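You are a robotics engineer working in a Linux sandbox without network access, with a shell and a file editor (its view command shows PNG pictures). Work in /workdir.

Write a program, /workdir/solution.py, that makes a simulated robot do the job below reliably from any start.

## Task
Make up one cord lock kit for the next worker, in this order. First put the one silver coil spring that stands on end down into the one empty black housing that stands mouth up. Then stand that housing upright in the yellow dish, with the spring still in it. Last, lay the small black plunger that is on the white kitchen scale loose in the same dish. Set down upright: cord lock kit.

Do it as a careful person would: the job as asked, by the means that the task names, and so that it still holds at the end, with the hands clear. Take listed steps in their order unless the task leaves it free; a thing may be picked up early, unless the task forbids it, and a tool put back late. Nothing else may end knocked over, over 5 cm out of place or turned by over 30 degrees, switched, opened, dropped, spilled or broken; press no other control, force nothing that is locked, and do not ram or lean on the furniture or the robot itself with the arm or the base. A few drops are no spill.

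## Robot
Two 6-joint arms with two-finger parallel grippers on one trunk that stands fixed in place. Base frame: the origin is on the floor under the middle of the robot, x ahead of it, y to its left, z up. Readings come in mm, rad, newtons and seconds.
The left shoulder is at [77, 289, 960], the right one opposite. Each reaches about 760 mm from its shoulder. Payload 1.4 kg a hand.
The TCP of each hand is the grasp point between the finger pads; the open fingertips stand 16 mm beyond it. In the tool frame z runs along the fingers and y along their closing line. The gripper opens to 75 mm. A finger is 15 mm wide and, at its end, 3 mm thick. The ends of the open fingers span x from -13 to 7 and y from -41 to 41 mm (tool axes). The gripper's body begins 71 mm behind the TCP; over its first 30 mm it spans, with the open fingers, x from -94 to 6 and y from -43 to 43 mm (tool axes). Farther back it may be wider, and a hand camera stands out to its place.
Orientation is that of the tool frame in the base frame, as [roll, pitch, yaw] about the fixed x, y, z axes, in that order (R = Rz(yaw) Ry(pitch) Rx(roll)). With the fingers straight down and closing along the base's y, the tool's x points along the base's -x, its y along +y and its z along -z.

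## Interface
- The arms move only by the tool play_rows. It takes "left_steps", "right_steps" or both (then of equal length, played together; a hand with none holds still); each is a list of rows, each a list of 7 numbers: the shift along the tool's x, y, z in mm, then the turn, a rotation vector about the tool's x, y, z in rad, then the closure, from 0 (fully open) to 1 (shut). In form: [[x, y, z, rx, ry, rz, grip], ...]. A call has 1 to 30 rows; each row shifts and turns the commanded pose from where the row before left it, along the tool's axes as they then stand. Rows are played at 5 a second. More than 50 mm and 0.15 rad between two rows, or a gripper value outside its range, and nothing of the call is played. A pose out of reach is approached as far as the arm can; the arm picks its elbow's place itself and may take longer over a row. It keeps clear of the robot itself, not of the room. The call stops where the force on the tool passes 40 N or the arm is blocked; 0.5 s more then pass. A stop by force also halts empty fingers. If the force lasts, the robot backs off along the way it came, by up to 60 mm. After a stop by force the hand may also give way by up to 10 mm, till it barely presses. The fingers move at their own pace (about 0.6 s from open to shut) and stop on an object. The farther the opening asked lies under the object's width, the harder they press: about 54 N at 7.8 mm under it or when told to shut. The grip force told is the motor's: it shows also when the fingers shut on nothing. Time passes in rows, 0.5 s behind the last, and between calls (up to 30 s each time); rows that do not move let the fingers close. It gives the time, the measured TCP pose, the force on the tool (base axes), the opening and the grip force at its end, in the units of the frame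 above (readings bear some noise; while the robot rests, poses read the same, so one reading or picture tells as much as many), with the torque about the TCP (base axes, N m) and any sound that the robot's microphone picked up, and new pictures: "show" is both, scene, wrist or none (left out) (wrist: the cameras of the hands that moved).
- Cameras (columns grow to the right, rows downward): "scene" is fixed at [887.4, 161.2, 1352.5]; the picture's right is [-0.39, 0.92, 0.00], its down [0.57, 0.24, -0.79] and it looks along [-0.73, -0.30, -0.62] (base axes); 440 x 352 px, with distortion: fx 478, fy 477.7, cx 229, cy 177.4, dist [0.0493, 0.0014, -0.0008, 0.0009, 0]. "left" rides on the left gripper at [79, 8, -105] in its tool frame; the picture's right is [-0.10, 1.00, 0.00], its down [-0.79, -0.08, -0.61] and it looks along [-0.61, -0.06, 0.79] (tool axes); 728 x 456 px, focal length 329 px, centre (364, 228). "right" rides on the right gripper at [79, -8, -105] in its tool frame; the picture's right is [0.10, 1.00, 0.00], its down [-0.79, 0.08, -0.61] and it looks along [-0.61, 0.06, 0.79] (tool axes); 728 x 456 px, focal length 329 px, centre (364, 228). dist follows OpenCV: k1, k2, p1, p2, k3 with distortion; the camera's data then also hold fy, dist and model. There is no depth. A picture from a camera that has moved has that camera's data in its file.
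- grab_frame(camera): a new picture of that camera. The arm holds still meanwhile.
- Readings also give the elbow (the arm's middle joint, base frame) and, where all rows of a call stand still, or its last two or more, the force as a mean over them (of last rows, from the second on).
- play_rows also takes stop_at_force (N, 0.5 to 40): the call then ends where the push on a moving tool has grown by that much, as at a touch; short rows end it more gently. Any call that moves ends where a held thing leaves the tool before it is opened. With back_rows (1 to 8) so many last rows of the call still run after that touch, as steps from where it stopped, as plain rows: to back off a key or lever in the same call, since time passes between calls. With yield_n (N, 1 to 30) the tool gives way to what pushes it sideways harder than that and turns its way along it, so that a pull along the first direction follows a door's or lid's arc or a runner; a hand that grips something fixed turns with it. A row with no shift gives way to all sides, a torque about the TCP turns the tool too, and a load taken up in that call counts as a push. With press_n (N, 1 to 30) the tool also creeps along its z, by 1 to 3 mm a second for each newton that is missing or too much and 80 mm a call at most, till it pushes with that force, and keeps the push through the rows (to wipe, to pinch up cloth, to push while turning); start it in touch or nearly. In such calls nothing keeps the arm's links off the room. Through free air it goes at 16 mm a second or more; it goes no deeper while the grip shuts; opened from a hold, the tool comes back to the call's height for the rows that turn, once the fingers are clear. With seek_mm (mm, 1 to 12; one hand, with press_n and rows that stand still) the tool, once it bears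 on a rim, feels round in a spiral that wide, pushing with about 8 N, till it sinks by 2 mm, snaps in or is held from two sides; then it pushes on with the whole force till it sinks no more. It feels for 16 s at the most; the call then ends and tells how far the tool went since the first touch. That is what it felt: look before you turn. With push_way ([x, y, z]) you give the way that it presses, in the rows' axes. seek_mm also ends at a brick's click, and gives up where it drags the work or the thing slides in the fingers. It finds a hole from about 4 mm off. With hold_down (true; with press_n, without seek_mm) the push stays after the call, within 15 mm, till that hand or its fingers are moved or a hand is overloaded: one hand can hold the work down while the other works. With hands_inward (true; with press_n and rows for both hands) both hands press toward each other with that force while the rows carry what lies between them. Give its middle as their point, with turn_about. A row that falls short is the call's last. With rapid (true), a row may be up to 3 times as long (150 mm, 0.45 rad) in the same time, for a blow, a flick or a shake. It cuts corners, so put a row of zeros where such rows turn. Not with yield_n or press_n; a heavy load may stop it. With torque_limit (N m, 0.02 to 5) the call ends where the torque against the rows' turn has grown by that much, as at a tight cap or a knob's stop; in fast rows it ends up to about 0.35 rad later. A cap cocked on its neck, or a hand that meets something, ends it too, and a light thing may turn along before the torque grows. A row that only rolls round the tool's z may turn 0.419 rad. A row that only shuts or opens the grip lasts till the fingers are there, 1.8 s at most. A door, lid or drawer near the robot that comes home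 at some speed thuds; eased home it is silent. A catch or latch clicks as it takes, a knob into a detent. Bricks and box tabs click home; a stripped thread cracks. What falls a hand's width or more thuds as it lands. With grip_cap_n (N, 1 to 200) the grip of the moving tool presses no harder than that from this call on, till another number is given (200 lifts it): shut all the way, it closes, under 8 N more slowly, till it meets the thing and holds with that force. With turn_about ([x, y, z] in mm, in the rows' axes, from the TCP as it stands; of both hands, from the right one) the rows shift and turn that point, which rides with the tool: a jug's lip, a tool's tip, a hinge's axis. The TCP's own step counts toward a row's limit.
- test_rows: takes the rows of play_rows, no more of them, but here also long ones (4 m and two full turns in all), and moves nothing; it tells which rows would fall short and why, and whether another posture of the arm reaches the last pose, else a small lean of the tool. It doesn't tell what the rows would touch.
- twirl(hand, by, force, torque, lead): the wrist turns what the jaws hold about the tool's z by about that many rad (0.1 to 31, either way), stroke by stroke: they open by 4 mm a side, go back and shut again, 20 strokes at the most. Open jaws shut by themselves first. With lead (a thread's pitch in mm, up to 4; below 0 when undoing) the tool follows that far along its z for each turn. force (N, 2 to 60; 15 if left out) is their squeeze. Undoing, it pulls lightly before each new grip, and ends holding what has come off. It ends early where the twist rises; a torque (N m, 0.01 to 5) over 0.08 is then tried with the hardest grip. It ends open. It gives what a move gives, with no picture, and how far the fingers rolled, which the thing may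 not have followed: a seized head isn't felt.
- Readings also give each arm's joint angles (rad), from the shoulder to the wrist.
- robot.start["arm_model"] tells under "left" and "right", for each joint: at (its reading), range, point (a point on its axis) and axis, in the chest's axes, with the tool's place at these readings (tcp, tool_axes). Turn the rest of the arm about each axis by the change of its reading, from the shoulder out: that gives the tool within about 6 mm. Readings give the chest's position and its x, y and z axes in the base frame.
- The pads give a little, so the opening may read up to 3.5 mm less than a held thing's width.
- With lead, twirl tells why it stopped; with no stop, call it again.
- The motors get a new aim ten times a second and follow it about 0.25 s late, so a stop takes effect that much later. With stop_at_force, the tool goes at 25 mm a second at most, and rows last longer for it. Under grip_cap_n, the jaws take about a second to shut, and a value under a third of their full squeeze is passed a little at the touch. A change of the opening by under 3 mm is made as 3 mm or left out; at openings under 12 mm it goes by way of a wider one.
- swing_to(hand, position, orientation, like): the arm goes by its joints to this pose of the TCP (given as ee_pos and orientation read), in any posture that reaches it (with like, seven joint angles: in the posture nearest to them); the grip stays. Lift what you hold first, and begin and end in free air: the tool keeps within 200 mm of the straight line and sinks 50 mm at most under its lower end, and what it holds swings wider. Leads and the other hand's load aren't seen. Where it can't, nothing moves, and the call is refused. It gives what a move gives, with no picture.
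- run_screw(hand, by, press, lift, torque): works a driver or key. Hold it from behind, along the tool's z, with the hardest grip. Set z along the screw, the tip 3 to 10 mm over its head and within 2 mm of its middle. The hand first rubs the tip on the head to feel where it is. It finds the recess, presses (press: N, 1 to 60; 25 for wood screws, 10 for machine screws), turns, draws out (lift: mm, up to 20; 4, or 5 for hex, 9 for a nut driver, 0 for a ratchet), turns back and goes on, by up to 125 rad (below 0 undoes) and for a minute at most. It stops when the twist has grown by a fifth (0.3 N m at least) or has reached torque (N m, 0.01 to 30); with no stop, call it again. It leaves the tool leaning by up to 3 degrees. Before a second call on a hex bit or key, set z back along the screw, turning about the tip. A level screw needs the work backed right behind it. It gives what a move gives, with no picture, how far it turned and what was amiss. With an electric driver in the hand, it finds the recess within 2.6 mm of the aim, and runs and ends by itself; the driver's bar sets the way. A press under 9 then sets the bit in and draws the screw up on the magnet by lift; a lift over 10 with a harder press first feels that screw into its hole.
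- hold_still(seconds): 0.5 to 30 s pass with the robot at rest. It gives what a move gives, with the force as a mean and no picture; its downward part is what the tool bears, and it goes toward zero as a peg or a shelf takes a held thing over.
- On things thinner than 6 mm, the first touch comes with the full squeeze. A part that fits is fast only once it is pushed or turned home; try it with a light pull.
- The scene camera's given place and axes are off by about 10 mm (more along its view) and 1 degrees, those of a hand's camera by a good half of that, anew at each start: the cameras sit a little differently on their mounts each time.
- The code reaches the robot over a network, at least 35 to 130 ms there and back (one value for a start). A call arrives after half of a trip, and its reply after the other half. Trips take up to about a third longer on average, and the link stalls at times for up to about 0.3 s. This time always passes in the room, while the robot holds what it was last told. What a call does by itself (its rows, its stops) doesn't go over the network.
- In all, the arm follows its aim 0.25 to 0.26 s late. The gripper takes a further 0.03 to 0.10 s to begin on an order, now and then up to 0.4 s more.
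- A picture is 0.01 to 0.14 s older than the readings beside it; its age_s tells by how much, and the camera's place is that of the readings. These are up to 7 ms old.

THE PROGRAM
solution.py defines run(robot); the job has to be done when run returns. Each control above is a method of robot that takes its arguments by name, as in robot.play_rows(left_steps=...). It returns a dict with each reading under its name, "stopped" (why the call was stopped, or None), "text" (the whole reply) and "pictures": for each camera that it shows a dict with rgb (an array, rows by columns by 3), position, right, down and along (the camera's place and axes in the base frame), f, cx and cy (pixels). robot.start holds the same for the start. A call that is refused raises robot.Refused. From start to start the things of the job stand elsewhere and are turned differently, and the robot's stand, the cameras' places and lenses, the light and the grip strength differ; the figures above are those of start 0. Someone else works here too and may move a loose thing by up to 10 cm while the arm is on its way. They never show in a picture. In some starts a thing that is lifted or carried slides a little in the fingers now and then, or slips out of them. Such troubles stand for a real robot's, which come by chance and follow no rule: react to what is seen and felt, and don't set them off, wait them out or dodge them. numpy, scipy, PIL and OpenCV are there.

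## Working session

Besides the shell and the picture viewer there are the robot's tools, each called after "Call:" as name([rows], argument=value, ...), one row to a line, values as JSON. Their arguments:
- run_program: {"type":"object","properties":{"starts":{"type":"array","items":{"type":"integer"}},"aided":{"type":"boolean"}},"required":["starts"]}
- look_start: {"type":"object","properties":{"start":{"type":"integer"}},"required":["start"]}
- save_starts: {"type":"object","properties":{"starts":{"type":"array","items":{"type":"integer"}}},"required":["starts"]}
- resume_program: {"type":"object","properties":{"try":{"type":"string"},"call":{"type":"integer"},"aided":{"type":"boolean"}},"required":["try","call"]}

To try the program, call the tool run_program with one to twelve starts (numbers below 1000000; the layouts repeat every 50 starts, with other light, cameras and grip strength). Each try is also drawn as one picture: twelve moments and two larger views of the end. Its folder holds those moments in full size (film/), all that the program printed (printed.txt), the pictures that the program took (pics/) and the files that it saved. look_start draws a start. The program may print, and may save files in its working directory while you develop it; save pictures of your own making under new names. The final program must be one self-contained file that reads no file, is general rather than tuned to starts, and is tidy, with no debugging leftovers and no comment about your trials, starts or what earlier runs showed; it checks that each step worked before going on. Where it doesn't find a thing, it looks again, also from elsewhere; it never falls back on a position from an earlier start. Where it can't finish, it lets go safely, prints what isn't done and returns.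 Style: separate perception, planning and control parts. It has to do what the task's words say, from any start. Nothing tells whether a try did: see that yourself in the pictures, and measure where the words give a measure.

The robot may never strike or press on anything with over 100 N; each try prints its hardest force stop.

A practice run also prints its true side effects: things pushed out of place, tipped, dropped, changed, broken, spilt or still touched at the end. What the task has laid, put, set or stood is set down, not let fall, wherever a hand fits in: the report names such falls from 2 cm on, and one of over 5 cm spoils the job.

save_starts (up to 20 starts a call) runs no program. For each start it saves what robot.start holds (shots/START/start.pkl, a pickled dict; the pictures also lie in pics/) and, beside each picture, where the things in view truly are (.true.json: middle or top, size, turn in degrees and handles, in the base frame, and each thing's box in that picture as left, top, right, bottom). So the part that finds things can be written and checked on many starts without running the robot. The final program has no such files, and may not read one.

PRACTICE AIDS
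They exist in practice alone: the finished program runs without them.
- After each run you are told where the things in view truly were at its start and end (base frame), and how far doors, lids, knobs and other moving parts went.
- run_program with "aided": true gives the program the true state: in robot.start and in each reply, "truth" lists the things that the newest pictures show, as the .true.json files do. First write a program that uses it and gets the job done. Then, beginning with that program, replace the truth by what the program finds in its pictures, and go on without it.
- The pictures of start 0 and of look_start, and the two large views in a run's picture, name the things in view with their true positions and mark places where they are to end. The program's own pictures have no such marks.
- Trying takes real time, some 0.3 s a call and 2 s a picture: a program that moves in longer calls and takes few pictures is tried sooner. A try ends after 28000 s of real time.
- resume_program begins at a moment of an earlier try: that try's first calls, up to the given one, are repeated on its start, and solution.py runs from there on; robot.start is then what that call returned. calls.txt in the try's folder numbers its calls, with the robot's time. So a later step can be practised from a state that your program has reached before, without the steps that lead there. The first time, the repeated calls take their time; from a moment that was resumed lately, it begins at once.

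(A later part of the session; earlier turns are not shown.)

```bash
cd /workdir && cat src/f_job.py
```

```text
# ---------------------------------------------------------------- control: looking

class Lookout:
    """Moves the hands' cameras about to calibrate them and to find things."""

    CALIBRATION_VIEWS = ((190, 0, 12, 0), (150, -45, 0, 0), (110, -45, 20, 10), (100, 0, 5, -12), (150, 45, 0, 0),
                         (110, 40, 20, 0), (150, 0, 30, 12), (120, -20, 8, 0), (120, 20, 15, -8), (170, -30, 5, 8))
    SWEEP = ((380, 170), (560, 170), (520, -20), (380, 350))
    AROUND = np.array([(0, 0), (-70, 60), (-70, -60), (70, 0)])

    def __init__(self, robot):
        self.robot, self.world = robot, World(robot.start)
        self.arms = {hand: Arm(robot, hand, self.world) for hand in HANDS}
        self.first_views = [View(robot.start["pictures"]["scene"])] + [self.world.view(hand, robot.start) for hand in HANDS]
        self.active, self.calibrated = None, set()

    def place(self, name):
        return self.world.place(self.world.things[name])

    def activate(self, hand):
        """That arm, with the other one out of its way."""
        for other in HANDS:
            if other != hand and self.active in (None, other):
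                self.arms[other].park()
        self.active = hand
        return self.arms[hand]

    def use(self, hand):
        if hand not in self.calibrated:
            self.calibrate(hand)
        return self.activate(hand)

    def overviews(self, hands, near=None):
        """Sets of wide views from high up: of the surroundings of a place, or else of the whole table."""
        if near is None:
            yield self.first_views
        for hand in hands:
            side = 1 if hand == "left" else -1
            for x, y in np.array(self.SWEEP) * [1, side] if near is None else near[:2] + self.AROUND:
                pose = look_pose(self.world, hand, np.array([x, y, self.world.table]), 240, lead=0.3, least_height=OVER_ALL)
                if pose is not None:
                    self.activate(hand).travel(*pose, OVER_ALL)
                    yield [self.arms[hand].look()]
        if self.active and not self.arms[self.active].held:
            self.arms[self.active].park()
        yield [View(self.robot.grab_frame(camera="scene")["pictures"]["scene"])]

    def calibrate(self, hand):
        """Look at the scale from several poses, with the fingers standing out against it."""
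        world = self.world
        if "scale" in world.things and self.calibrate_over_scale(self.activate(hand)):
            return
        for views in self.overviews(HANDS):
            for pose in (locate_scale(view, world.table) for view in views):
                if pose is not None:
                    world.expect("scale", pose, pose[2])
                    if self.calibrate_over_scale(self.activate(hand)):
                        return
        raise Trouble("the scale was not found")

    def calibrate_over_scale(self, arm):
        world, good, fingers = self.world, 0, [0, 0]
        for k, (distance, *angles) in enumerate(self.CALIBRATION_VIEWS):
            pose = look_pose(world, arm.hand, self.place("scale") + SCALE_TOP * UP, distance, *np.radians(angles), -0.06)
            if pose is None:
                continue
            arm.spread((50, 34, 60)[k % 3])
            arm.travel(*pose, 100)
            view = arm.look()
            view.finger_edges = find_fingers(view, 12 if min(fingers) else 40)
            for edges in view.finger_edges:
                fingers[int(edges.points[0, 1] > 0)] += 1
            edges = find_scale(view, world.table, world.things["scale"].pose)
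            if edges is not None:
                world.note(view, "scale", edges, 20 if good > 1 else 80)
                good += 1
            world.adjust(view, 4)
            dbg("cal", arm.hand, k, good, fingers, world.things["scale"].pose, world.table)  #DBG
            if good >= 7 and min(fingers) >= 3 or k >= 3 and not good:
                break
        if good >= 3 and min(fingers) >= 1:
            self.calibrated.add(arm.hand)
        return arm.hand in self.calibrated

    def sight(self, arm, name, within=130.0):
        """Take a picture and find a thing within some mm of where it was; tells whether it was found."""
        world, view = self.world, arm.look()
        place = self.place(name)
        if name == "dish":
            edges = find_dish(view, world.table, place)
        elif name == "plunger":
            scale = world.support(place)[0] == "scale" and find_scale(view, world.table, world.things["scale"].pose)
            if scale:
                world.note(view, "scale", scale, 15)
            edges = find_plunger(view, place, within, world.dark_things())
        else:
            thing, flat = world.things[name], unit(view.camera.p - place - HOUSING_TOP * UP)[2] < 0.42
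            edges = track_housing(view, place, thing.pose[2]) if name == "housing" and thing.seen and flat else None
            edges = edges or find_upright(view, name, place, within)
        if edges is not None:
            dbg("see", name, edges.place - place, round(np.degrees(edges.yaw)), getattr(view, "dbg", 0), *(["glint", float(glint_in_mouth(view, edges.place, edges.yaw))] if name == "housing" else []))  #DBG
            world.note(view, name, edges, 15 if name == "dish" else 8)
        else: dbg("see", name, "NOT FOUND", getattr(view, "dbg", 0))  #DBG
        world.adjust(view)
        self.view = view
        return edges is not None

    def inspect(self, arm, name, within=130.0):
        """Look at a thing from afar and then from near; tells whether it is there."""
        arm.spread(40)
        views = [(110, 0), (90, 0.4), (90, -0.4)] if name == "dish" else [(100, 0), (45, 0.7), (45, -0.7), (45, 0)]
        found = 0
        for k, (distance, swing) in enumerate(views):
            if k == 0 and self.world.things[name].seen and name != "dish":
                distance = 60
            pose = look_pose(self.world, arm.hand, self.place(name) + 20 * UP, distance, swing, lead=0.15)
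            if pose is None:
                continue
            arm.travel(*pose)
            found += self.sight(arm, name, within)
            if found >= 2 and self.world.things[name].seen >= (2 if name == "dish" else 3) or k == 1 and not found:
                break
        return min(found, self.world.things[name].seen) >= 2

    def spring_inside(self, arm):
        """Look steeply into the housing along its long side, from where its cord hole doesn't glint."""
        for distance, swing in ((45, 0.0), (80, 0.3), (80, -0.3)):
            swing += off_line(self.world, arm.hand)
            pose = look_pose(self.world, arm.hand, self.place("housing") + 20 * UP, distance, swing, lead=0.3)
            if pose is None:
                continue
            arm.travel(*pose)
            if self.sight(arm, "housing"):
                place, yaw = self.place("housing"), self.world.things["housing"].pose[2]
                along = abs(unit((self.view.camera.p - place) * [1, 1, 0]) @ heading(yaw)) > 0.75
                if along and glint_in_mouth(self.view, place, yaw) > 1.45:
                    return True
        return False

    def free_spot(self, hand):
        """The nearest place for the housing that a picture shows to be bare, or None."""
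        arm, spots = self.use(hand), work_spots(self.world, hand)
        while spots:
            pose = look_pose(self.world, hand, spots[0], 110, lead=0.3)
            if pose is not None:
                arm.travel(*pose)
                view = arm.look()
                for spot in spots:
                    if is_bare(view, spot):
                        return spot
            spots = [spot for spot in spots if np.linalg.norm(spot - spots[0]) > 70]
        return None

    def leads(self, name, views):
        """Places where these views may show a thing, likeliest first."""
        table = self.world.table
        if name == "dish":
            return [edges.place for edges in (find_dish(view, table) for view in views) if edges is not None]
        found = [spot for view in views for spot in spots(view, table, name == "spring")]
        return [place for _, place in sorted(found, key=lambda spot: -spot[0])
                if place[0] > 200 and self.world.support(place)[0] != "scale"]

    def locate(self, name, hand=None):
        """Find a thing from near: where it was last, else by following the leads in wider views."""
        world, tried = self.world, []
        last = self.place(name) if name in world.things else None
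        if last is not None and self.inspect(self.use(hand or self.hand_for(last)), name):
            return
        for views in self.overviews([hand] if hand else HANDS if last is None else [self.active], last):
            for place in self.leads(name, views)[:4]:
                chosen = hand or self.hand_for(place)
                if (world.kinematics[chosen].distance(place) > (800 if name == "dish" else 660)
                        or any(np.linalg.norm(place - p) < 25 for p in tried)
                        or last is not None and np.linalg.norm(place - last) > 200):
                    continue
                tried.append(place)
                arm = self.use(chosen)
                world.expect(name, place)
                if self.inspect(arm, name, 70):
                    return
        world.things.pop(name, None)
        raise Trouble(f"the {name} was not found")

    def hand_for(self, place):
        if self.active and self.world.kinematics[self.active].distance(place) < 600:
            return self.active
        return nearest_hands(self.world, place)[0]


# ---------------------------------------------------------------- control: the job

class Held:
    """A thing between the fingers: its foot's place and its axes in the tool frame, and where it was taken."""

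    def __init__(self, name, place, yaw, p, R):
        self.name, self.origin = name, (place, R)
        self.foot, self.axes = R.T @ (place - p) * [1, 0, 1], R.T @ turn(yaw * UP)
        self.slid = 0.0


class Job(Lookout):
    GRIP_FORCE = {"spring": 9, "housing": 14, "plunger": 12}
    LEAST_WIDTH = {"spring": 3.5, "housing": 7.5, "plunger": 6.0}

    def __init__(self, robot):
        super().__init__(robot)
        self.inserted = self.loaded = False
        self.pull_left = LONGEST_PULL

    def take(self, grasp):
        """Close in on a thing from above, looking as the hand comes down, and grip it."""
        world, name, arm = self.world, grasp.name, self.use(grasp.hand)
        thing, unseen = world.things[name], 0
        arm.spread(grasp.opening)
        p, R = grasp.pose(self.place(name))
        arm.travel(p + 40 * UP, R)
        for height in (22, 9, 0, None, None, None):
            unseen = 0 if self.sight(arm, name) else unseen + 1
            if world.things[name] is not thing or unseen > 1 and height is not None:
                raise Trouble(f"the {name} is no longer where it was")
            p, R = grasp.pose(self.place(name))
            p = p + (2.0 * UP if name == "plunger" else 0)
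            miss = p - arm.pose()[0]
            if height is None: dbg("take", name, "miss", miss @ turn(grasp.yaw * UP))  #DBG
            if height is None and (np.abs(miss @ turn(grasp.yaw * UP)) < [1.5, 0.8, 1.5]).all():
                break
            arm.move(p + (height or 0) * UP, R, 4, settle=True)
        if name == "plunger":
            arm.shift((miss[2] - 2.5) * UP, 1, settle=True, joints=arm.IN_PLANE)
            self.sight(arm, name)
            dbg("take", name, "miss", grasp.pose(self.place(name))[0] - arm.pose()[0])  #DBG
        held = Held(name, self.place(name), thing.pose[2], *arm.pose())
        arm.grip(self.GRIP_FORCE[name])
        dbg("gripped", name, arm.opening, arm.reply[arm.hand + "_finger_force"], held.foot)  #DBG
        if arm.opening < self.LEAST_WIDTH[name]:
            arm.open(grasp.opening)
            raise Trouble(f"the grip missed the {name}")
        arm.held = held
        del world.things[name]
        return arm

    def lift(self, arm):
        arm.shift((self.world.table + CARRY_HEIGHT - arm.foot()[2]) * UP, 10, tolerance=15)
        arm.look(); tru(arm)  #DBG

    def set_down(self, arm, place, R, opening, feel=True):
        """Lower the held thing to a place and on till it bears, let go and draw the hand up."""
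        arm.carry(place + 8 * UP, R, 6, settle=True)
        arm.carry(place, R, 4)
        for depth in (3, 6, 9) if feel else ():
            dbg("set", arm.foot() - place)  #DBG
            if (arm.foot() - place)[2] > 6.5 - depth:
                break
            arm.shift(-3 * UP)
        held, foot, axes = arm.held, arm.foot(), arm.pose()[1] @ arm.held.axes
        dbg("set", foot - place); arm.look(); tru(arm)  #DBG
        arm.open(opening)
        arm.look(); tru(arm)  #DBG
        self.world.expect(held.name, foot, np.arctan2(axes[1, 0], axes[0, 0]))
        arm.shift(30 * UP, 8)

    def line_up_housing(self, hand, spot=None):
        """Stand the housing on a spot, or where it is, with its long side pointing along that hand's arm."""
        plan = plan_turn(self.world, hand, self.place("housing") if spot is None else spot)
        if plan is None:
            raise Trouble("the housing is out of reach")
        grasp, yaw = plan
        dbg("TURN", grasp.hand, np.degrees([grasp.pitch, yaw - grasp.yaw]), spot)  #DBG
        if grasp.hand != self.active:
            self.locate("housing", grasp.hand)
        arm, R = self.take(grasp), tool_axes(yaw, grasp.pitch)
        if spot is None:
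            spot = np.r_[arm.foot()[:2], self.world.table]
            arm.shift(9 * UP, 5)
            arm.carry(spot + 9 * UP, R, 8)
        else:
            self.lift(arm)
            arm.carry(spot + CARRY_HEIGHT * UP, R, 22)
        self.set_down(arm, spot, R, 22)
        self.locate("housing", hand)

    def spring_into_housing(self):
        world = self.world
        self.locate("spring")
        hand = nearest_hands(world, self.place("spring"), self.place("housing"))[0]
        if hand != self.active:
            self.locate("spring", hand)
            self.locate("housing", hand)
        awkward = world.kinematics[hand].distance(self.place("housing")) > UPRIGHT_REACH or not plan_spring(world, hand)
        spot = self.free_spot(hand) if awkward else None
        if spot is not None or abs(off_line(world, hand)) > 0.2:
            self.line_up_housing(hand, spot)
        grasp = plan_spring(world, hand)
        if grasp is None:
            raise Trouble("the spring is out of reach")
        dbg("SPRING", grasp.hand, np.degrees([grasp.pitch, off_line(world, hand)]))  #DBG
        arm = self.take(grasp)
        self.lift(arm)
        for _ in range(5):
            if self.insert(arm, self.over_housing(arm, grasp)):
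                self.inserted = True
                return
        raise Trouble("the spring did not go into the housing")

    def over_housing(self, arm, grasp):
        """Carry the held spring to over the housing, wherever that now is; gives the hand's axes."""
        world = self.world
        for _ in range(3):
            housing = world.things["housing"]
            R = tool_axes(facing(housing.pose[2], arm.kinematics.bearing(housing.pose))[0], grasp.pitch)
            arm.carry(np.r_[housing.pose[:2], world.table + CARRY_HEIGHT], R, 22)
            if not self.sight(arm, "housing"):
                self.locate("housing", arm.hand)
            elif world.things["housing"] is housing:
                return R
        raise Trouble("the housing doesn't stay in view")

    def insert(self, arm, R):
        """Lower the held spring into the mouth and let go of it there; tells whether it went in."""
        housing = self.world.things["housing"]
        seen = housing.seen
        for hover in (12, 6, 6, 6, 6, 6):
            arm.carry(self.place("housing") + (HOUSING_TOP + hover) * UP, R, 4, settle=True)
            along, across, height = self.aim_spring(arm)
            if height < 9 and abs(along) < 1.0 and abs(across) < 1.2:
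                break
        for _ in range(3):
            if abs(across) > 0.2:
                arm.sidestep(across)
                along, across, height = self.aim_spring(arm)
        for _ in range(3 if housing.seen > seen and abs(along) < 1.8 else 0):
            arm.shift(-(height + 5) * UP, 2.0, joints=arm.IN_PLANE)
            along, across, height = self.aim_spring(arm)
            if height < -3.2 or abs(along) > 2.3:
                break
        for depth in (6.5, 6.5, 4.5) if height < -3.2 else ():
            arm.shift(-along * heading(arm.kinematics.bearing(arm.foot())) - (height + 8) * UP, 2.0,
                      settle=True, joints=arm.IN_PLANE)
            along, across, height = self.aim_spring(arm)
            if height < -depth and abs(along) < 1.8:
                arm.open(15)
                arm.look(); tru(arm)  #DBG
                arm.shift(30 * UP, 8)
                return True
        arm.shift((12 - height) * UP, 3)
        return False

    def aim_spring(self, arm):
        """The mouth's offset from under the spring, along and across, and the spring's height over it."""
        world, view, held = self.world, arm.look(), arm.held
        if (arm.foot() - self.place("housing"))[2] > HOUSING_TOP + 3:
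            slide = spring_slide(view, held.foot, held.axes)
            dbg("  slide", slide)  #DBG
            if slide is not None and abs(slide) > 2.8:
                slide = np.clip(slide, -held.slid, 7 - held.slid)
                held.foot, held.slid = held.foot - slide * held.axes[:, 2], held.slid + slide
        mask = np.zeros(view.grey.shape, np.uint8)
        fill_hull(mask, view.tool_camera.project(held.foot + SHAPES["spring"] @ held.axes.T))
        clear = view.clear * (1 - cv2.dilate(mask, disc(3)))
        edges = trace_mouth(view, self.place("housing"), world.things["housing"].pose[2], clear)
        dbg("  mouth", None if edges is None else (edges.place - self.place("housing"), len(edges.points)))  #DBG
        if edges is not None:
            world.note(view, "housing", edges, 8)
        world.adjust(view)
        R = arm.pose()[1]
        miss = self.place("housing") + HOUSING_TOP * UP - arm.foot()
        dbg("aim", np.array([miss @ unit(R[:, 0] * [1, 1, 0]), miss @ unit(R[:, 1] * [1, 1, 0]), -miss[2]])); tru(arm)  #DBG
        return miss @ unit(R[:, 0] * [1, 1, 0]), miss @ unit(R[:, 1] * [1, 1, 0]), -miss[2]

    def draw_dish_nearer(self, hand, p, R, pull):
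        """Take the dish by its near rim and slide it a little toward the robot."""
        dbg("PULL", hand, pull)  #DBG
        arm, dish = self.use(hand), self.world.things["dish"]
        rim = p - self.place("dish")
        arm.spread(32)
        arm.travel(p - 45 * R[:, 2], R)
        for back in (30, 0):
            if not self.sight(arm, "dish") or self.world.things["dish"] is not dish:
                raise Trouble("the dish is no longer where it was")
            arm.move(self.place("dish") + rim - back * R[:, 2], R, 8, settle=True)
        arm.look(); tru(arm)  #DBG
        arm.open(9)
        arm.look(); tru(arm); dbg(arm.opening)  #DBG
        arm.shift(pull, 5)
        arm.look(); tru(arm)  #DBG
        arm.open(32)
        arm.shift(-30 * R[:, 2], 8)
        before = self.place("dish")
        self.world.expect("dish", before + pull)
        self.locate("dish", hand)
        self.pull_left -= np.linalg.norm(self.place("dish") - before)
        tru(arm); dbg("left", self.pull_left)  #DBG

    def over_dish(self, arm, grasp, spot_for):
        """Carry the held thing to over its spot in the dish; gives that spot and the hand's axes."""
        checked = None
        for _ in range(4):
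            dish, found = self.world.things["dish"], spot_for(self.world, grasp)
            if found is None:
                break
            spot, R = found[0], tool_axes(found[1], grasp.pitch)
            arm.carry(np.r_[spot[:2], self.world.table + OVER_RIM], R, 22)
            tru(arm)  #DBG
            before = self.place("dish")
            if not self.sight(arm, "dish") and dish is not checked:
                self.locate("dish", arm.hand)
                checked = self.world.things["dish"]
            elif self.world.things["dish"] is dish:
                return spot + self.place("dish") - before, R
        raise Trouble("no spot in the dish is in reach")

    def housing_into_dish(self):
        world = self.world
        self.locate("dish")
        hands = nearest_hands(world, self.place("dish"))
        if not serves_dish(world, hands[0], PITCHES[-2]):
            plan = plan_pull(world, self.pull_left) if self.pull_left > 10 else None
            if plan is not None:
                return self.draw_dish_nearer(*plan)
            if not serves_dish(world, hands[0], PITCHES[-1]):
                raise Trouble("the dish is out of reach")
        grasp = plan_housing(world, hands)
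        if grasp is None:
            return self.line_up_housing(hands[0])
        dbg("HOUSING", grasp.hand, np.degrees([grasp.pitch, off_line(world, grasp.hand)]))  #DBG
        if grasp.hand != self.active:
            self.locate("dish", grasp.hand)
        self.locate("housing", grasp.hand)
        grasp = plan_housing(world, [grasp.hand]) or grasp
        arm = self.take(grasp)
        self.lift(arm)
        self.set_down(arm, *self.over_dish(arm, grasp, housing_spot), 21)

    def plunger_into_dish(self):
        grasp = plan_plunger(self.world)
        if grasp is None:
            raise Trouble("no hand reaches both the plunger and the dish")
        dbg("PLUNGER", grasp.hand, np.degrees(grasp.pitch), grasp.opening)  #DBG
        if grasp.hand != self.active:
            self.locate("plunger", grasp.hand)
        arm = self.take(grasp)
        self.lift(arm)
        self.set_down(arm, *self.over_dish(arm, grasp, plunger_spot), arm.opening + 7, False)

    def in_dish(self, name):
        return self.world.support(self.place(name))[0] == "dish"

    def next_step(self):
        """Look at how the work stands; gives the step to do, or None if all is done."""
        self.locate("housing")
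        if self.inserted and not self.loaded:
            self.inserted = self.loaded = self.spring_inside(self.arms[self.active])
        if not self.loaded:
            return self.spring_into_housing
        if not self.in_dish("housing"):
            return self.housing_into_dish
        if "plunger" not in self.world.things:
            self.world.expect("plunger", self.place("scale"))
        self.locate("plunger")
        return None if self.in_dish("plunger") else self.plunger_into_dish

    def recover(self):
        """Stand whatever the hand still holds back where it was taken, and draw the hand up."""
        arm = self.arms[self.active]
        if arm.held and arm.opening < EMPTY:
            self.world.expect(arm.held.name, arm.foot())
            arm.open(20)
        if arm.held:
            place, R = arm.held.origin
            arm.shift(max(self.world.table + OVER_RIM - arm.foot()[2], 0) * UP, 10, tolerance=np.inf)
            arm.carry(np.r_[place[:2], self.world.table + OVER_RIM], R, 22)
            self.set_down(arm, place, R, arm.opening + 10)
        arm.rise(60)

    def work(self):
        """Do step after step, and try again after a trouble; gives what is left undone, or None."""
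        troubles = []
        for _ in range(16):
            try:
                if self.active:
                    self.recover()
                if len(troubles) >= 6:
                    break
                step = self.next_step()
                if step is None:
                    return None
                step()
            except (Trouble, self.robot.Refused) as trouble:
                troubles.append(str(trouble))
                dbg("TROUBLE", trouble); print(len(_REC), trouble)  #DBG
                self.arms[self.active].look(); tru(self.arms[self.active])  #DBG
                if "not found" in str(trouble): break  #DBG
        return troubles[-1] if troubles else "the steps did not hold"


def run(robot):
    job = Job(robot)
    trouble = job.work()
    if trouble:
        print("Not done:", trouble)
    job.arms[job.active].park()
```

```bash
cd /workdir && cat src/b_see.py
```

```text
# ---------------------------------------------------------------- perception: shapes

def ring(radius, z, count=32):
    angles = np.arange(count) * 2 * np.pi / count
    return np.c_[radius * np.cos(angles), radius * np.sin(angles), np.full(count, float(z))]


def plate(length, width, z, corner=0.0):
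    """The edge of a level rectangle, its length along x, with round corners."""
    arc = ring(1.0, 0.0, 24) @ turn([0, 0, np.pi / 24]).T
    return arc * corner + np.sign(arc) * [length / 2 - corner, width / 2 - corner, 0] + z * UP


SCALE_SIZE, SCALE_TOP, SCALE_KEY = (220.0, 170.0), 18.0, (86.0, 55.0)
DISH_RADIUS, DISH_RIM, DISH_FLOOR = 60.0, 37.0, 7.0
SPRING_WIDTH, SPRING_LENGTH = 6.0, 17.0
HOUSING_TOP, MOUTH_SIZE = 24.0, (11.0, 7.0)
PLUNGER_LENGTH, PLUNGER_WIDTH, PLUNGER_HEIGHT = 16.0, 11.0, 6.0
TIP = 16.0

SHAPES = {
    "scale": np.vstack([plate(*SCALE_SIZE, z, 20.0) for z in (17.6, 12.3)]),
    "dish": np.vstack([ring(59.2, 36.3, 48), ring(50.3, 14.0, 48), ring(34.0, 0.0, 48)]),
    "spring": np.vstack([ring(SPRING_WIDTH / 2, z, 16) for z in (0.3, SPRING_LENGTH - 0.3)]),
    "housing": plate(*MOUTH_SIZE, HOUSING_TOP),
    "plunger": np.vstack([plate(PLUNGER_LENGTH, PLUNGER_WIDTH, z, 1.0) for z in (0.2, PLUNGER_HEIGHT - 0.2)]
                         + [[[PLUNGER_LENGTH / 2 + 3, y, z] for y in (-1.5, 1.5) for z in (1.5, 4.5)]]),
}
HOUSING_BODY = np.vstack([plate(11.5, 10.0, 0.0, 2.5), plate(18.0, 11.5, 6.3, 3.5),
                          plate(17.5, 11.4, 19.3, 3.5), plate(13.6, 9.9, HOUSING_TOP, 2.4)])
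# One finger in the tool frame; y counts outward from its pad.
FINGER_END = np.array([[6.0, 0.15, 16], [6.0, 2.83, 16], [-4.9, 0.15, 16],
                       [6.3, 6.2, -4], [6.3, 0.15, -4], [-22.4, 0.15, -4]])
FINGER_ROOT = np.array([[6.0, 31, -68], [6.0, 27, -45], [6.0, 0, -68], [-52.0, 0, -68]])


def finger(points, side, opening):
    return (points + [0, opening / 2, 0]) * [1, side, 1]


# ---------------------------------------------------------------- perception: pictures

class Camera:
    def __init__(self, p, R, f, centre):
        self.p, self.R, self.f, self.centre = p, R, f, centre

    def project(self, X):
        c = (X - self.p) @ self.R
        return self.centre + self.f * c[..., :2] / np.maximum(c[..., 2:], 1e-3)

    def ray(self, uv):
        xy = (np.asarray(uv) - self.centre) / self.f
        return unit(np.concatenate([xy, np.ones_like(xy[..., :1])], -1) @ self.R.T)

    def on_level(self, uv, z):
        ray = self.ray(uv)
        return self.p + ray * (z - self.p[2]) / np.minimum(ray[..., 2:], -1e-3)

    def pixels_per_mm(self, X):
        return self.f / max((X - self.p) @ self.R[:, 2], 1e-3)

    def slope(self, X, normals):
        """How far each point's image moves along its normal per mm that the point moves."""
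        c = (X - self.p) @ self.R
        along = -(normals * c[:, :2]).sum(1) / c[:, 2]
        return (np.c_[normals, along] * self.f / c[:, 2:]) @ self.R.T


def sample(image, uv, outside=np.nan):
    """Image values at pixel coordinates, in which the first pixel's middle is (0.5, 0.5)."""
    return map_coordinates(image, [uv[..., 1] - 0.5, uv[..., 0] - 0.5], np.float32, order=1, cval=outside)


def blur(image, sigma):
    return cv2.GaussianBlur(image, (0, 0), sigma)


def disc(radius):
    size = 2 * int(round(radius)) + 1
    return cv2.getStructuringElement(cv2.MORPH_ELLIPSE, (size, size))


def fill_hull(mask, uv, value=1):
    hull = cv2.convexHull(np.clip(uv, -2000, 2000).astype(np.float32))
    cv2.fillConvexPoly(mask, np.round((hull - 0.5) * 16).astype(np.int32), value, shift=4)


def outline(camera, points, count):
    """Points spread along the outline of a convex body, and its outward normals in the picture."""
    corners = points[cv2.convexHull(camera.project(points).astype(np.float32), returnPoints=False)[:, 0]]
    following = np.roll(corners, -1, 0)
    sides = camera.project(following) - camera.project(corners)
    lengths = np.linalg.norm(sides, axis=1)
    ends = np.cumsum(lengths)
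    places = (np.arange(count) + 0.5) * ends[-1] / count
    k = np.searchsorted(ends, places)
    back = ((ends[k] - places) / lengths[k])[:, None]
    return following[k] + (corners[k] - following[k]) * back, unit(sides[k] @ [[0, -1], [1, 0]])


def snap(image, uv, normals, reach):
    """Where the image falls outward by the largest share near each point, and the size of that fall."""
    steps = np.arange(-reach - 2, reach + 2.01, 0.25)
    lines = uv[:, None] + normals[:, None] * steps[:, None]
    across = (normals @ [[0, 1], [-1, 0]])[:, None] * 0.7
    profile = sum(sample(image, lines + k * across) for k in (-1, 0, 1)) / 3
    fall = np.nan_to_num(profile[:, :-4] - profile[:, 4:])
    steps = steps[2:-2]
    share = fall / (np.nan_to_num(profile[:, 2:-2]) + 15) * (np.abs(steps) <= reach)
    near = np.abs(steps - steps[share.argmax(1)][:, None]) <= 1.0
    peak = (fall * near).argmax(1)
    height = fall[np.arange(len(uv)), peak]
    weight = (np.abs(steps - steps[peak][:, None]) <= 1.25) * (np.clip(fall - 0.4 * height[:, None], 0, None) + 1e-9)
    return uv + normals * ((weight @ steps) / weight.sum(1))[:, None], height * np.isfinite(profile).all(1)


class Edges:
    """Points of a body's outline (in its own frame), and where a picture shows them."""

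    def __init__(self, points, seen, normals, share, place, axes):
        self.points, self.seen, self.normals = points, seen, normals
        self.share, self.place, self.axes = share, place, axes
        self.roughness = 1.0

    @property
    def yaw(self):
        return np.arctan2(self.axes[1, 0], self.axes[0, 0])


def trace(camera, image, clear, shape, place, axes, freedom, reaches, contrast, count=48, keep=None, halo=0.0):
    """Move a convex shape until its outline lies on the image's edges; it is brighter inside.

    freedom is the expected shift (mm) and turn (rad); halo is how many pixels the shape spreads in the image.
    """
    freedom, moved, swell = np.r_[freedom, 0.7], np.zeros(7), halo
    for reach in reaches:
        world, normals = outline(camera, place + shape @ axes.T, count)
        points = (world - place) @ axes
        wanted = np.ones(count, bool) if keep is None else keep(points)
        seen, fall = snap(image, camera.project(world) + swell * normals, normals, reach)
        wanted &= sample(clear, camera.project(world), 0) > 0.5
        good = wanted & (fall > contrast) & (sample(clear, seen, 0) > 0.5)
        if good.sum() < 6:
            return None
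        points, seen, normals = points[good], seen[good], normals[good]
        for _ in range(4):
            world = place + points @ axes.T
            error = ((camera.project(world) - seen) * normals).sum(1) + swell
            slope = camera.slope(world, normals)
            J = np.c_[slope, np.cross(world - place, slope), np.ones(len(slope))] * freedom
            weight = 1 / (1 + (error / (0.25 * reach)) ** 2) / (0.3 * reach) ** 2
            step = -np.linalg.solve(J.T @ (J * weight[:, None]) + np.eye(7), J.T @ (weight * error) + moved)
            moved += step
            step *= freedom
            place, axes, swell = place + step[:3], turn(step[3:6]) @ axes, swell + step[6]
    good = np.abs(error) < max(1.0, reach / 2)
    if good.sum() < 6:
        return None
    return Edges(points[good], (seen - halo * normals)[good], normals[good], good.sum() / wanted.sum(), place, axes)


class View:
    """One picture with its camera, and the part of it that the gripper leaves clear."""

    def __init__(self, picture):
        self.rgb = np.asarray(picture["rgb"], np.float32)
        self.f, self.centre = picture["f"], np.array([picture["cx"], picture["cy"]], float)
        if picture.get("dist") is not None:
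            lens = np.array([[self.f, 0, self.centre[0]], [0, picture["fy"], self.centre[1]], [0, 0, 1]])
            self.rgb = cv2.undistort(self.rgb, lens, np.array(picture["dist"], float))
        axes = np.array([picture["right"], picture["down"], picture["along"]], float).T
        self.camera = Camera(np.array(picture["position"], float), Rotation.from_matrix(axes).as_matrix(),
                             self.f, self.centre)
        self.grey = self.rgb.mean(2)
        self.clear = np.ones_like(self.grey)

    def yellowness(self):
        red, green, blue = cv2.split(blur(self.rgb, 0.6))
        return (np.minimum(red, green) - blue - 0.6 * np.abs(red - green)) / (red + 40)

    def plan(self, middle, half, step):
        """A square grid on the level of middle, its rows along x, and the grid's pixels."""
        ticks = np.arange(-half, half + step / 2, step)
        grid = middle + np.stack(np.meshgrid(ticks, ticks, [0.0], indexing="ij"), -1)[:, :, 0]
        return grid, self.camera.project(grid)

    def shows(self, X, margin=0):
        """Whether a point and margin pixels around it are in the picture and clear of the gripper."""
        around = self.camera.project(X) + margin * ring(1.0, 0, 8)[:, :2]
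        return bool((sample(self.clear, around, 0) > 0.5).all())


class HandView(View):
    """A picture of a hand's camera, with the arm's state and what was found in it."""

    def __init__(self, picture, hand, opening):
        super().__init__(picture)
        self.hand, self.opening = hand, opening
        self.joints = self.torque = self.tool = self.tool_camera = None
        self.play = np.zeros(6)
        self.sightings, self.finger_edges = [], []

    def mask_gripper(self, margin):
        mask = np.zeros(self.grey.shape, np.uint8)
        for side in (-1, 1):
            for part in (FINGER_END, np.vstack([FINGER_END[3:], FINGER_ROOT])):
                fill_hull(mask, self.tool_camera.project(finger(part, side, self.opening)))
        mask[int(self.tool_camera.project(FINGER_ROOT[2])[1]) - 8:] = 1
        self.clear = 1 - cv2.dilate(mask, disc(margin)).astype(np.float32)


def inside_plate(size, corner, yaw, half, step):
    """For each cell of a plan grid, its depth in mm inside a turned rounded rectangle."""
    ticks = np.arange(-half, half + step / 2, step)
    cells = np.stack(np.meshgrid(ticks, ticks, indexing="ij"), -1) @ turn(yaw * UP)[:2, :2]
    beyond = np.abs(cells) - np.array(size) / 2 + corner
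    return corner - np.linalg.norm(np.maximum(beyond, 0), axis=-1) - np.minimum(beyond.max(-1), 0)


# ---------------------------------------------------------------- perception: the things

SLIDE = (20, 20, 1e-6, 1e-6, 1e-6, 1e-6)
SLIDE_AND_TURN = (20, 20, 1e-6, 1e-6, 1e-6, 0.3)
LOOSE = (30, 30, 15, 0.06, 0.06, 0.15)


def find_fingers(view, within):
    """The outlines of the fingers' ends where they stand against something white."""
    camera, found = view.tool_camera, []
    ground = cv2.dilate(view.grey, disc(6))
    lit = (ground > 0.6 * np.percentile(view.grey, 97)).astype(np.float32)
    shade = view.grey / (ground + 1)
    white = np.where(lit > 0, shade, 0.3).astype(np.float32)
    for side in (-1, 1):
        shape = finger(FINGER_END, side, view.opening)
        column, row = camera.project(shape[0]).astype(int)
        mask = np.zeros(white.shape, np.uint8)
        fill_hull(mask, camera.project(shape))
        part = np.s_[row - 6:row + 20, column - 20:column + 21]
        inner, outer = mask[part], (cv2.dilate(mask, disc(4)) - mask)[part]
        scores = cv2.matchTemplate(white[row - 6 - within:row + 20 + within, column - 20 - within:column + 21 + within],
                                   (outer / outer.sum() - inner / inner.sum()).astype(np.float32), cv2.TM_CCORR)
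        _, score, _, best = cv2.minMaxLoc(scores)
        if score < 0.35:
            continue
        shift = camera.R[:, :2] @ (np.array(best) - within) / camera.pixels_per_mm(shape[0])
        edges = trace(camera, 400 - 100 * shade, cv2.erode(lit, disc(2)), shape, shift, np.eye(3),
                      (3, 3, 3, 0.01, 0.01, 0.01), (3, 2, 2), 12, 140, lambda points: points[:, 2] > 2)
        if edges is not None and edges.share > 0.85 and len(edges.points) >= 35:
            found.append(edges)
    return found


def locate_scale(view, table, guess=None):
    """Roughly where a white rounded rectangle of the scale's size lies: its place and yaw."""
    middle, half, yaws = np.array([500.0, 0.0]), 500, np.arange(0, np.pi, np.pi / 36)
    if guess is not None:
        middle, half, yaws = guess[:2], 260, [guess[2]]
    grid, uv = view.plan(np.r_[middle, table + SCALE_TOP], half, 5)
    known = sample(view.clear, uv, 0) > 0.5
    values = sample(view.rgb.min(2), uv, 0)
    if known.sum() < 500:
        return None
    level = (np.percentile(values[known], 20) + np.percentile(values[known], 98)) / 2
    signs = (np.where(values > level, 1, -1) * known).astype(np.float32)
    best = (0.3, None)
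    for yaw in yaws:
        depth = inside_plate(SCALE_SIZE, 20, yaw, 170, 5)
        inner, outer = (cv2.filter2D(signs, -1, (part / part.sum()).astype(np.float32), borderType=cv2.BORDER_CONSTANT)
                        for part in (depth > 0, (depth <= 0) & (depth > -25)))
        score = inner - np.maximum(outer + 0.6, 0)
        k = np.unravel_index(score.argmax(), score.shape)
        if score[k] > best[0]:
            best = (score[k], np.r_[grid[k][:2], yaw])
    return best[1]


def along_scale_side(points):
    return (np.abs(points[:, :2]) < np.array(SCALE_SIZE) / 2 - 25).any(1)


def trace_scale(view, table, pose):
    """The scale's outline, from a rough place and yaw."""
    white = view.rgb.min(2)
    place, axes = np.r_[pose[:2], table], turn(pose[2] * UP)
    unmarked = cv2.morphologyEx(white, cv2.MORPH_CLOSE, disc(8))
    for image, reaches, keep in ((unmarked, (24, 16, 10, 8), None), (white, (8, 6, 3, 2, 2), along_scale_side)):
        edges = trace(view.camera, image, view.clear, SHAPES["scale"], place, axes, LOOSE, reaches, 8, 170, keep)
        if edges is None:
            return None
        place, axes = edges.place, edges.axes
    return edges if edges.share > 0.88 and len(edges.points) >= 40 else None


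def find_scale(view, table, pose):
    edges = trace_scale(view, table, pose)
    if edges is None:
        pose = locate_scale(view, table, pose)
        edges = None if pose is None else trace_scale(view, table, pose)
    return edges


def find_dish(view, table, guess=None):
    """The outline of the dish: near a guessed place, or else round one of the yellow blobs."""
    yellow, places = view.yellowness(), [] if guess is None else [guess]
    mask = cv2.morphologyEx(((yellow > 0.2) & (view.clear > 0.5)).astype(np.uint8), cv2.MORPH_OPEN, disc(2))
    _, _, stats, middles = cv2.connectedComponentsWithStats(mask)
    for k in 1 + np.argsort(-stats[1:, cv2.CC_STAT_AREA])[:3]:
        place = view.camera.on_level(middles[k], table + 25) - 25 * UP
        if stats[k, cv2.CC_STAT_AREA] > 0.3 * (DISH_RADIUS * view.camera.pixels_per_mm(place)) ** 2 > 60:
            places.append(place)
    for place in places:
        size = min(DISH_RADIUS * view.camera.pixels_per_mm(place), 160)
        edges = trace(view.camera, 100 + 100 * np.clip(yellow, -0.05, 0.3), view.clear, SHAPES["dish"], place, np.eye(3),
                      (30, 30, 4, 0.01, 0.01, 1e-6), (0.5 * size, 0.3 * size, 12, 6, 4, 4), 4, 90,
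                      lambda points: points[:, 2] > 10, 1.8)
        if edges is not None and edges.share > 0.65 and len(edges.points) >= 27:
            return edges
    return None
```

```bash
cd /workdir && cat src/b2_things.py && cat dev_tail.py build.py ed.py mkexp.py lg.sh vw.py
```

```text
def spots(view, table, bright):
    """Places of small bright or dark things that stand alone on the table, likeliest first."""
    step, height = 2.0, SPRING_LENGTH / 2 if bright else HOUSING_TOP * 0.7
    grid, uv = view.plan(np.array([450.0, 0.0, table + height]), 450, step)
    known = (sample(view.clear, uv, 0) > 0.5) & ((grid - view.camera.p) @ view.camera.R[:, 2] > 30)
    sharpness = view.camera.f / np.linalg.norm(grid - view.camera.p, axis=-1) ** 2 * (view.camera.p[2] - table)
    known &= sharpness > 0.25
    values = np.log(sample(blur(view.rgb.min(2) if bright else view.rgb.max(2), 0.6), uv, 0) + 8)
    ground = cv2.medianBlur((45 * values).astype(np.uint8), 31).astype(np.float32) / 45
    excess = (values - ground) * known
    strength = blur(excess if bright else -excess, (2.0 if bright else 3.5) / step)
    peaks = (strength == cv2.dilate(strength, disc(15 / step))) & (strength > 0.12) & known
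    found = []
    for k in zip(*np.nonzero(peaks)):
        place = grid[k] - height * UP
        score = min(strength[k], prominence(view, place, bright))
        if score > 0.25:
            found.append((score, place))
    return sorted(found, key=lambda spot: -spot[0])


def looks_like_table(log_colour):
    return log_colour.max() < np.log(190) and np.ptp(log_colour) < 0.45


def prominence(view, place, bright):
    """By how much a small thing is brighter, or darker, than all of the table round it."""
    radius, height = (9, SPRING_LENGTH) if bright else (20, HOUSING_TOP)
    points, normals = outline(view.camera, place + np.vstack([ring(radius, 0, 16), ring(radius, height, 16)]), 32)
    gaps = np.array([1.0, 3.0, 6.0])[:, None, None] * max(view.camera.pixels_per_mm(place), 0.7)
    around = view.camera.project(points) + gaps * normals
    clear = sample(view.clear, around)
    if np.isnan(clear).mean() > 0.05 or (clear > 0.5).mean() < 0.6:
        return 0.0
    own = view.camera.project(place + np.vstack([ring(radius / 5, z * height, 8) for z in (0.3, 0.5, 0.7)]))
    own, around = (np.log(np.stack([sample(view.rgb[..., c], uv, 0) for c in range(3)], -1) + 8)
                   for uv in (own, around[clear > 0.5]))
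    ground = np.median(around, 0)
    if not looks_like_table(ground):
        return 0.0
    own, around = (colours.min(1) if bright else -colours.max(1) for colours in (own, around))
    return np.percentile(own, 65) - 2 * np.percentile(around, 90) + np.median(around)


def is_bare(view, place, radius=30.0):
    """Whether the view shows nothing but plain table round a place."""
    grid, uv = view.plan(place, radius + 10, 1.0)
    inside = np.linalg.norm(grid - place, axis=-1) < radius
    if not (sample(view.clear, uv, 0) > 0.5).all():
        return False
    colours = np.log(np.stack([sample(channel, uv) for channel in cv2.split(view.rgb)], -1) + 8)
    ground = np.median(colours[inside], 0)
    return looks_like_table(ground) and np.abs(blur(colours, 1.5) - blur(colours, 6.0))[inside].max() < 0.2


def window(middle, half, zoom=4):
    """The pixel coordinates of a finely sampled square of the picture."""
    ticks = np.arange(-half, half, 1 / zoom)
    return middle + np.stack(np.meshgrid(ticks, ticks), -1)


def nearest_blob(mask, uv, middle, bridge):
    """The pixels of the blob nearest to middle; gaps up to bridge samples wide don't split it."""
    if not mask.any():
        return None
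    _, labels = cv2.connectedComponents(cv2.dilate(mask.astype(np.uint8), disc(bridge / 2)))
    labels = labels * mask
    areas = np.bincount(labels.ravel())
    areas[0] = 0
    distance = np.where(areas[labels] > 0.3 * areas.max(), np.linalg.norm(uv - middle, axis=-1), np.inf)
    return uv[labels == labels.flat[distance.argmin()]]


def enclose(camera, pixels, shape, place, axes, freedom, clear=None, halo=0.0):
    """Move a convex shape until it just encloses the pixels: by how many mm it misses, and its outline."""
    normals = ring(1.0, 0, 24)[:, :2]
    seen = pixels[(pixels @ normals.T).argmax(0)]
    if clear is not None:
        free = sample(clear, seen + 1.5 * normals, 0) > 0.5
        if free.sum() < 18:
            return np.inf, None
        normals, seen = normals[free], seen[free]
    freedom, moved = np.r_[freedom, 0.7], np.zeros(7)
    swell = halo
    for _ in range(8):
        points = shape[(camera.project(place + shape @ axes.T) @ normals.T).argmax(0)]
        world = place + points @ axes.T
        error = ((camera.project(world) - seen) * normals).sum(1) + swell
        slope = camera.slope(world, normals)
        J = np.c_[slope, np.cross(world - place, slope), np.ones(len(slope))] * freedom
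        step = -np.linalg.solve(J.T @ J + np.eye(7), J.T @ error + moved)
        moved += step
        step *= freedom
        place, axes, swell = place + step[:3], turn(step[3:6]) @ axes, swell + step[6]
    miss = np.sqrt(np.mean(error ** 2) + 0.25 * (swell - halo) ** 2) / camera.pixels_per_mm(place)
    return miss, Edges(points, seen, normals, 1.0, place, axes)


def glints(view, middle, half, pixels_per_mm, held=False):
    """The cluster of thin bright marks nearest to middle, which is how coiled wire shows."""
    uv, probe, white = window(middle, half), disc(max(2 * pixels_per_mm, 3)), view.rgb.min(2)
    marks = sample(cv2.morphologyEx(white, cv2.MORPH_TOPHAT, probe.max(1, keepdims=True) if held else probe), uv, 0)
    ground, top = np.median(marks), np.percentile(marks, 99.3)
    if top < 3 * ground + 15:
        return None
    marked = marks > ground + 0.35 * (top - ground)
    if held:
        marked &= sample(white, uv, 0) > 0.6 * np.percentile(sample(white, uv, 0)[marked], 90)
    return nearest_blob(marked, uv, middle, 4 * 2.5 * pixels_per_mm)


def find_spring(view, place):
    """The outline of a spring that stands near a place."""
    camera, middle = view.camera, place + SPRING_LENGTH / 2 * UP
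    size = camera.pixels_per_mm(middle)
    pixels = glints(view, camera.project(middle), 20 * size, size)
    if pixels is None:
        return None
    place = camera.on_level(pixels.mean(0), middle[2]) - SPRING_LENGTH / 2 * UP
    miss, edges = enclose(camera, pixels, SHAPES["spring"], place, np.eye(3), SLIDE, view.clear)
    view.dbg = miss
    return edges if miss < 0.6 + 0.5 / size else None


def edge_field(view, middle, half, zoom):
    """The direction of the colour edges in a window, as vectors of twice their angle, at most 1 long."""
    uv = window(middle, half, zoom)
    patch = np.stack([sample(channel, uv, 0) for channel in cv2.split(np.log(blur(view.rgb, 0.5) + 12))], -1)
    known = sample(cv2.erode(view.clear, disc(1)), uv, 0) > 0.5
    dx, dy = cv2.Sobel(patch, -1, 1, 0), cv2.Sobel(patch, -1, 0, 1)
    xx, yy, xy = (blur((a * b).sum(2), 0.5 * zoom) * known for a, b in ((dx, dx), (dy, dy), (dx, dy)))
    grain = np.median((xx + yy)[known]) if known.any() else 0.0
    return (np.stack([xx - yy, 2 * xy], -1) / (xx + yy + 4 * grain + 1e-6)[..., None]).astype(np.float32)


def match_housing(view, place, yaws, within, zoom=2):
    """The score, mouth's pixel and yaw at which the outlines of a housing and its mouth lie best along edges."""
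    camera, top = view.camera, place + HOUSING_TOP * UP
    middle, size = camera.project((place + top) / 2), camera.pixels_per_mm(top)
    half, reach = int(20 * size) + 2, int(within * size) + 1
    field, best = edge_field(view, middle, half + reach, zoom), (0.0, middle, 0.0)
    for yaw in yaws:
        score = 1.0
        for shape, count in ((HOUSING_BODY, 80), (SHAPES["housing"], 40)):
            points, normals = outline(camera, place + shape @ turn(yaw * UP).T, count)
            columns, rows = np.clip(np.round((camera.project(points) - middle + half) * zoom), 0, 2 * half * zoom - 1).T
            pattern = np.zeros((2 * half * zoom, 2 * half * zoom, 2), np.float32)
            nx, ny = normals.T
            np.add.at(pattern, (rows.astype(int), columns.astype(int)), np.c_[nx * nx - ny * ny, 2 * nx * ny] / count)
            score = score * np.sqrt(np.maximum(cv2.matchTemplate(field, pattern, cv2.TM_CCORR), 0))
        _, peak, _, at = cv2.minMaxLoc(score)
        if peak > best[0]:
            best = peak, camera.project(top) + np.array(at) / zoom - reach, yaw
    return best


def find_housing(view, place):
    """The edge of the mouth of a housing that stands near a place; it is rough if the spring glints in it."""
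    yaw = 0.0
    for turns, within, zoom, least in ((np.arange(0, 180, 10), 14, 2, 0.25), (np.arange(-8, 9, 2), 2, 3, 0.42)):
        score, pixel, yaw = match_housing(view, place, yaw + np.radians(turns), within, zoom)
        view.dbg = score
        if score < least:
            return None
        place = view.camera.on_level(pixel, place[2] + HOUSING_TOP) - HOUSING_TOP * UP
    edges = trace_mouth(view, place, yaw, view.clear) if glint_in_mouth(view, place, yaw) < 1.2 else None
    return edges or rough_mouth(view, place, yaw)


def track_housing(view, place, yaw):
    """Find a housing of known place and yaw again in a view too flat to tell its distance."""
    score, pixel, _ = match_housing(view, place, [yaw], 6, 3)
    view.dbg = score
    top = place + HOUSING_TOP * UP
    shift = view.camera.R[:, :2] @ (pixel - view.camera.project(top)) / view.camera.pixels_per_mm(top)
    return rough_mouth(view, place + shift, yaw) if score > 0.42 else None


def rough_mouth(view, place, yaw):
    axes = turn(yaw * UP)
    points, normals = outline(view.camera, place + SHAPES["housing"] @ axes.T, 24)
    edges = Edges((points - place) @ axes, view.camera.project(points), normals, 1.0, place, axes)
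    edges.roughness = 3.0
    return edges


def trace_mouth(view, place, yaw, clear):
    reach = max(1.0, 0.7 * view.camera.pixels_per_mm(place))
    edges = trace(view.camera, 1000 - view.grey, clear, SHAPES["housing"], place, turn(yaw * UP),
                  SLIDE_AND_TURN, (reach, reach, 1.0), 3, 44, along_mouth_side)
    return edges if edges is not None and edges.share > 0.7 else None


def along_mouth_side(points):
    return (np.abs(points[:, :2]) < np.array(MOUTH_SIZE) / 2 - 1).any(1)


def find_upright(view, name, place, within):
    """The spring or the housing: at a place, or else at a likely spot within some mm of it."""
    find = find_spring if name == "spring" else find_housing
    edges = find(view, place) if view.shows(place + 15 * UP) else None
    if edges is None and within:
        near = [spot for _, spot in spots(view, place[2], name == "spring") if np.linalg.norm(spot - place) < within]
        edges = next(filter(None, (find(view, spot) for spot in near[:4])), None)
    return edges


def dark_marks(view, place, within, avoid):
    """Places of the plunger-sized dark marks near a place, strongest first, but none near those to avoid."""
    step, lift = 1.5, PLUNGER_HEIGHT / 2 * UP
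    grid, uv = view.plan(place + lift, within + 20, step)
    values = np.log(sample(view.rgb.max(2), uv, 0) + 8)
    strength = blur(cv2.morphologyEx(values, cv2.MORPH_BLACKHAT, disc(13 / step)), 3.5 / step)
    peaks = (strength == cv2.dilate(strength, disc(9 / step))) & (strength > 0.2) & (sample(view.clear, uv, 0) > 0.5)
    peaks &= np.linalg.norm(grid - place - lift, axis=-1) < within
    for point in avoid:
        peaks &= np.linalg.norm(grid - view.camera.on_level(view.camera.project(point), grid[0, 0, 2]), axis=-1) > 13
    return grid[peaks][np.argsort(-strength[peaks])] - lift


def find_plunger(view, place, within, avoid):
    """The dark mark near a place that best has the plunger's outline."""
    fits = [outline_plunger(view, mark) for mark in dark_marks(view, place, within, avoid)[:4]]
    miss, edges = min(fits, key=lambda fit: fit[0], default=(np.inf, None))
    view.dbg = miss
    return edges if miss < 1.0 else None


def outline_plunger(view, place):
    """By how many mm a plunger lying near a place misses the sharp edges there, and its outline."""
    camera = view.camera
    middle, size = camera.project(place + PLUNGER_HEIGHT / 2 * UP), camera.pixels_per_mm(place)
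    uv = window(middle, 16 * size)
    smooth = blur(view.grey, 0.7)
    steepness = sample(np.hypot(cv2.Sobel(smooth, -1, 1, 0), cv2.Sobel(smooth, -1, 0, 1)) * view.clear, uv, 0)
    pixels = nearest_blob(steepness > 0.5 * np.percentile(steepness, 99.5), uv, middle, 8 * size)
    if pixels is None:
        return np.inf, None
    fits = (enclose(camera, pixels, SHAPES["plunger"], place, turn(yaw * UP), (20, 20, 1e-6, 1e-6, 1e-6, 1.0),
                    view.clear, 1.2) for yaw in np.arange(8) * np.pi / 4)
    return min(fits, key=lambda fit: fit[0])


def spring_slide(view, foot, axes):
    """How far along the fingers the held spring's foot shows from where it should be, in mm, or None."""
    camera, middle = view.tool_camera, foot + axes[:, 2] * SPRING_LENGTH / 3
    size = camera.pixels_per_mm(middle)
    pixels = glints(view, camera.project(middle), 12 * size, size, True)
    if pixels is None:
        return None
    way = camera.project(foot + [0, 0, 0.5]) - camera.project(foot - [0, 0, 0.5])
    expected = (camera.project(foot + SHAPES["spring"] @ axes.T) @ way).max()
    return ((pixels @ way).max() - expected) / (way @ way)


def glint_in_mouth(view, place, yaw):
    """How much brighter than the housing's rim the brightest part of its inside is, as a ratio."""
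    grid, uv = view.plan(place + HOUSING_TOP * UP, 9, 0.25)
    values = sample(view.rgb.min(2), uv, 0)
    beyond = (np.abs((grid - place) @ turn(yaw * UP))[..., :2] - np.array(MOUTH_SIZE) / 2).max(-1)
    return np.percentile(values[beyond < -0.3], 96) / (np.median(values[(beyond > 0.2) & (beyond < 1.4)]) + 3)


import pickle, traceback
np.set_printoptions(suppress=True, linewidth=250, precision=1, floatmode="fixed", legacy="1.25")
_LINES, _REC = [], []
def dbg(*a):
    _LINES.append("[%d] " % len(_REC) + " ".join("%.2f" % x if isinstance(x, float) else str(x) for x in a))
def tru(arm):
    T = {t["name"]: t for t in arm.reply.get("truth", [])}
    out = []
    for n, k in (("yellow dish", "D"), ("coil spring", "S"), ("cord lock housing with spring", "H"), ("cord lock plunger", "P")):
        if n in T: out.append("%s%s y%s t%s" % (k, np.array(T[n].get("centre", T[n].get("top"))), T[n].get("yaw"), T[n].get("tilt")))
    if out: dbg("    truth", *out)
class _Rec:
    def __init__(s, robot):
        s.robot, s.start, s.Refused = robot, robot.start, robot.Refused
    def __getattr__(s, name):
        def call(**kw):
            r = getattr(s.robot, name)(**kw)
            c = dict(r); c["pictures"] = {k: dict(p, rgb=cv2.imencode(".png", p["rgb"])[1]) for k, p in (r.get("pictures") or {}).items()}
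            _REC.append((name, kw, c))
            return r
        return call
_main = run
def run(robot):
    try:
        _main(_Rec(robot))
    except Exception:
        print(traceback.format_exc()[-900:])
    open("dbg.txt", "w").write("\n".join(_LINES) + "\n")
    pickle.dump((robot.start, _REC), open("rec.pkl", "wb"))
import sys,re
src=''.join(open(f'/workdir/src/{f}.py').read() for f in ('a_geom','b_see','b2_things','c_world','d_plan','e_arm','f_job'))
if 'final' in sys.argv: src=''.join(l for l in src.splitlines(True) if '#DBG' not in l and 'view.dbg' not in l)
else: src+=open('/workdir/dev_tail.py').read()
open('/workdir/solution.py','w').write(src)
def sub(f,a,b,n=1):
    f='/workdir/src/'+f+'.py';s=open(f).read(); assert a in s,(f,a); open(f,'w').write(s.replace(a,b,n))
def cut(f,a,b,new):
    f='/workdir/src/'+f+'.py';s=open(f).read(); i=s.index(a); j=s.index(b,i+1) if b else len(s); open(f,'w').write(s[:i]+new+s[j:])
import sys
src=''.join(open(f'/workdir/src/{f}.py').read() for f in ('a_geom','b_see','b2_things','c_world','d_plan','e_arm','f_job'))
open('solution.py','w').write(src+open(sys.argv[1]).read()+open('dev_tail.py').read())
#!/bin/bash
# lg.sh run from to [pattern-to-drop]
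awk -v a=$2 -v b=$3 '{n=substr($1,2,length($1)-2)+0; if(n>=a&&n<=b)print}' runs/$1/dbg.txt | grep -vE "${4:-  mv |cal }" | sed -E 's/ +/ /g; s/\.0([] ])/\1/g; s/ D\[[^]]*\] y[^ ]* t[^ ]*//; s/ P\[[^]]*\] y[^ ]* t90//' | cut -c1-170
# usage: vw.py run calls... : crops around the fingertips
import sys
from replay import *
run=sys.argv[1]; calls=[int(a) for a in sys.argv[2:] if a.isdigit()]
opt=dict(a.split('=') for a in sys.argv[2:] if '=' in a)
w=int(opt.get('w',50));k=int(opt.get('k',3));n=int(opt.get('n',4));gam=float(opt.get('g',.6))
ims=[]
for i,h,r in views(run):
    if i in calls or (i+1 in calls and 0):
        p=r['pictures'][h]; rgb=p['rgb']
        cx,cy=int(opt.get('x',364)),int(opt.get('y',205))
        a=cv2.copyMakeBorder(rgb,400,400,400,400,0)[cy-w+400:cy+w+400,cx-w+400:cx+w+400]
        im=cv2.resize((255*(a[:,:,::-1]/255.)**gam).astype(np.uint8),None,fx=k,fy=k,interpolation=cv2.INTER_CUBIC)
        cv2.putText(im,str(i),(2,14),0,.5,(0,255,255),1); ims.append(im)
while len(ims)%n: ims.append(0*ims[0])
cv2.imwrite('m.png',np.vstack([np.hstack(ims[i:i+n]) for i in range(0,len(ims),n)]))
```

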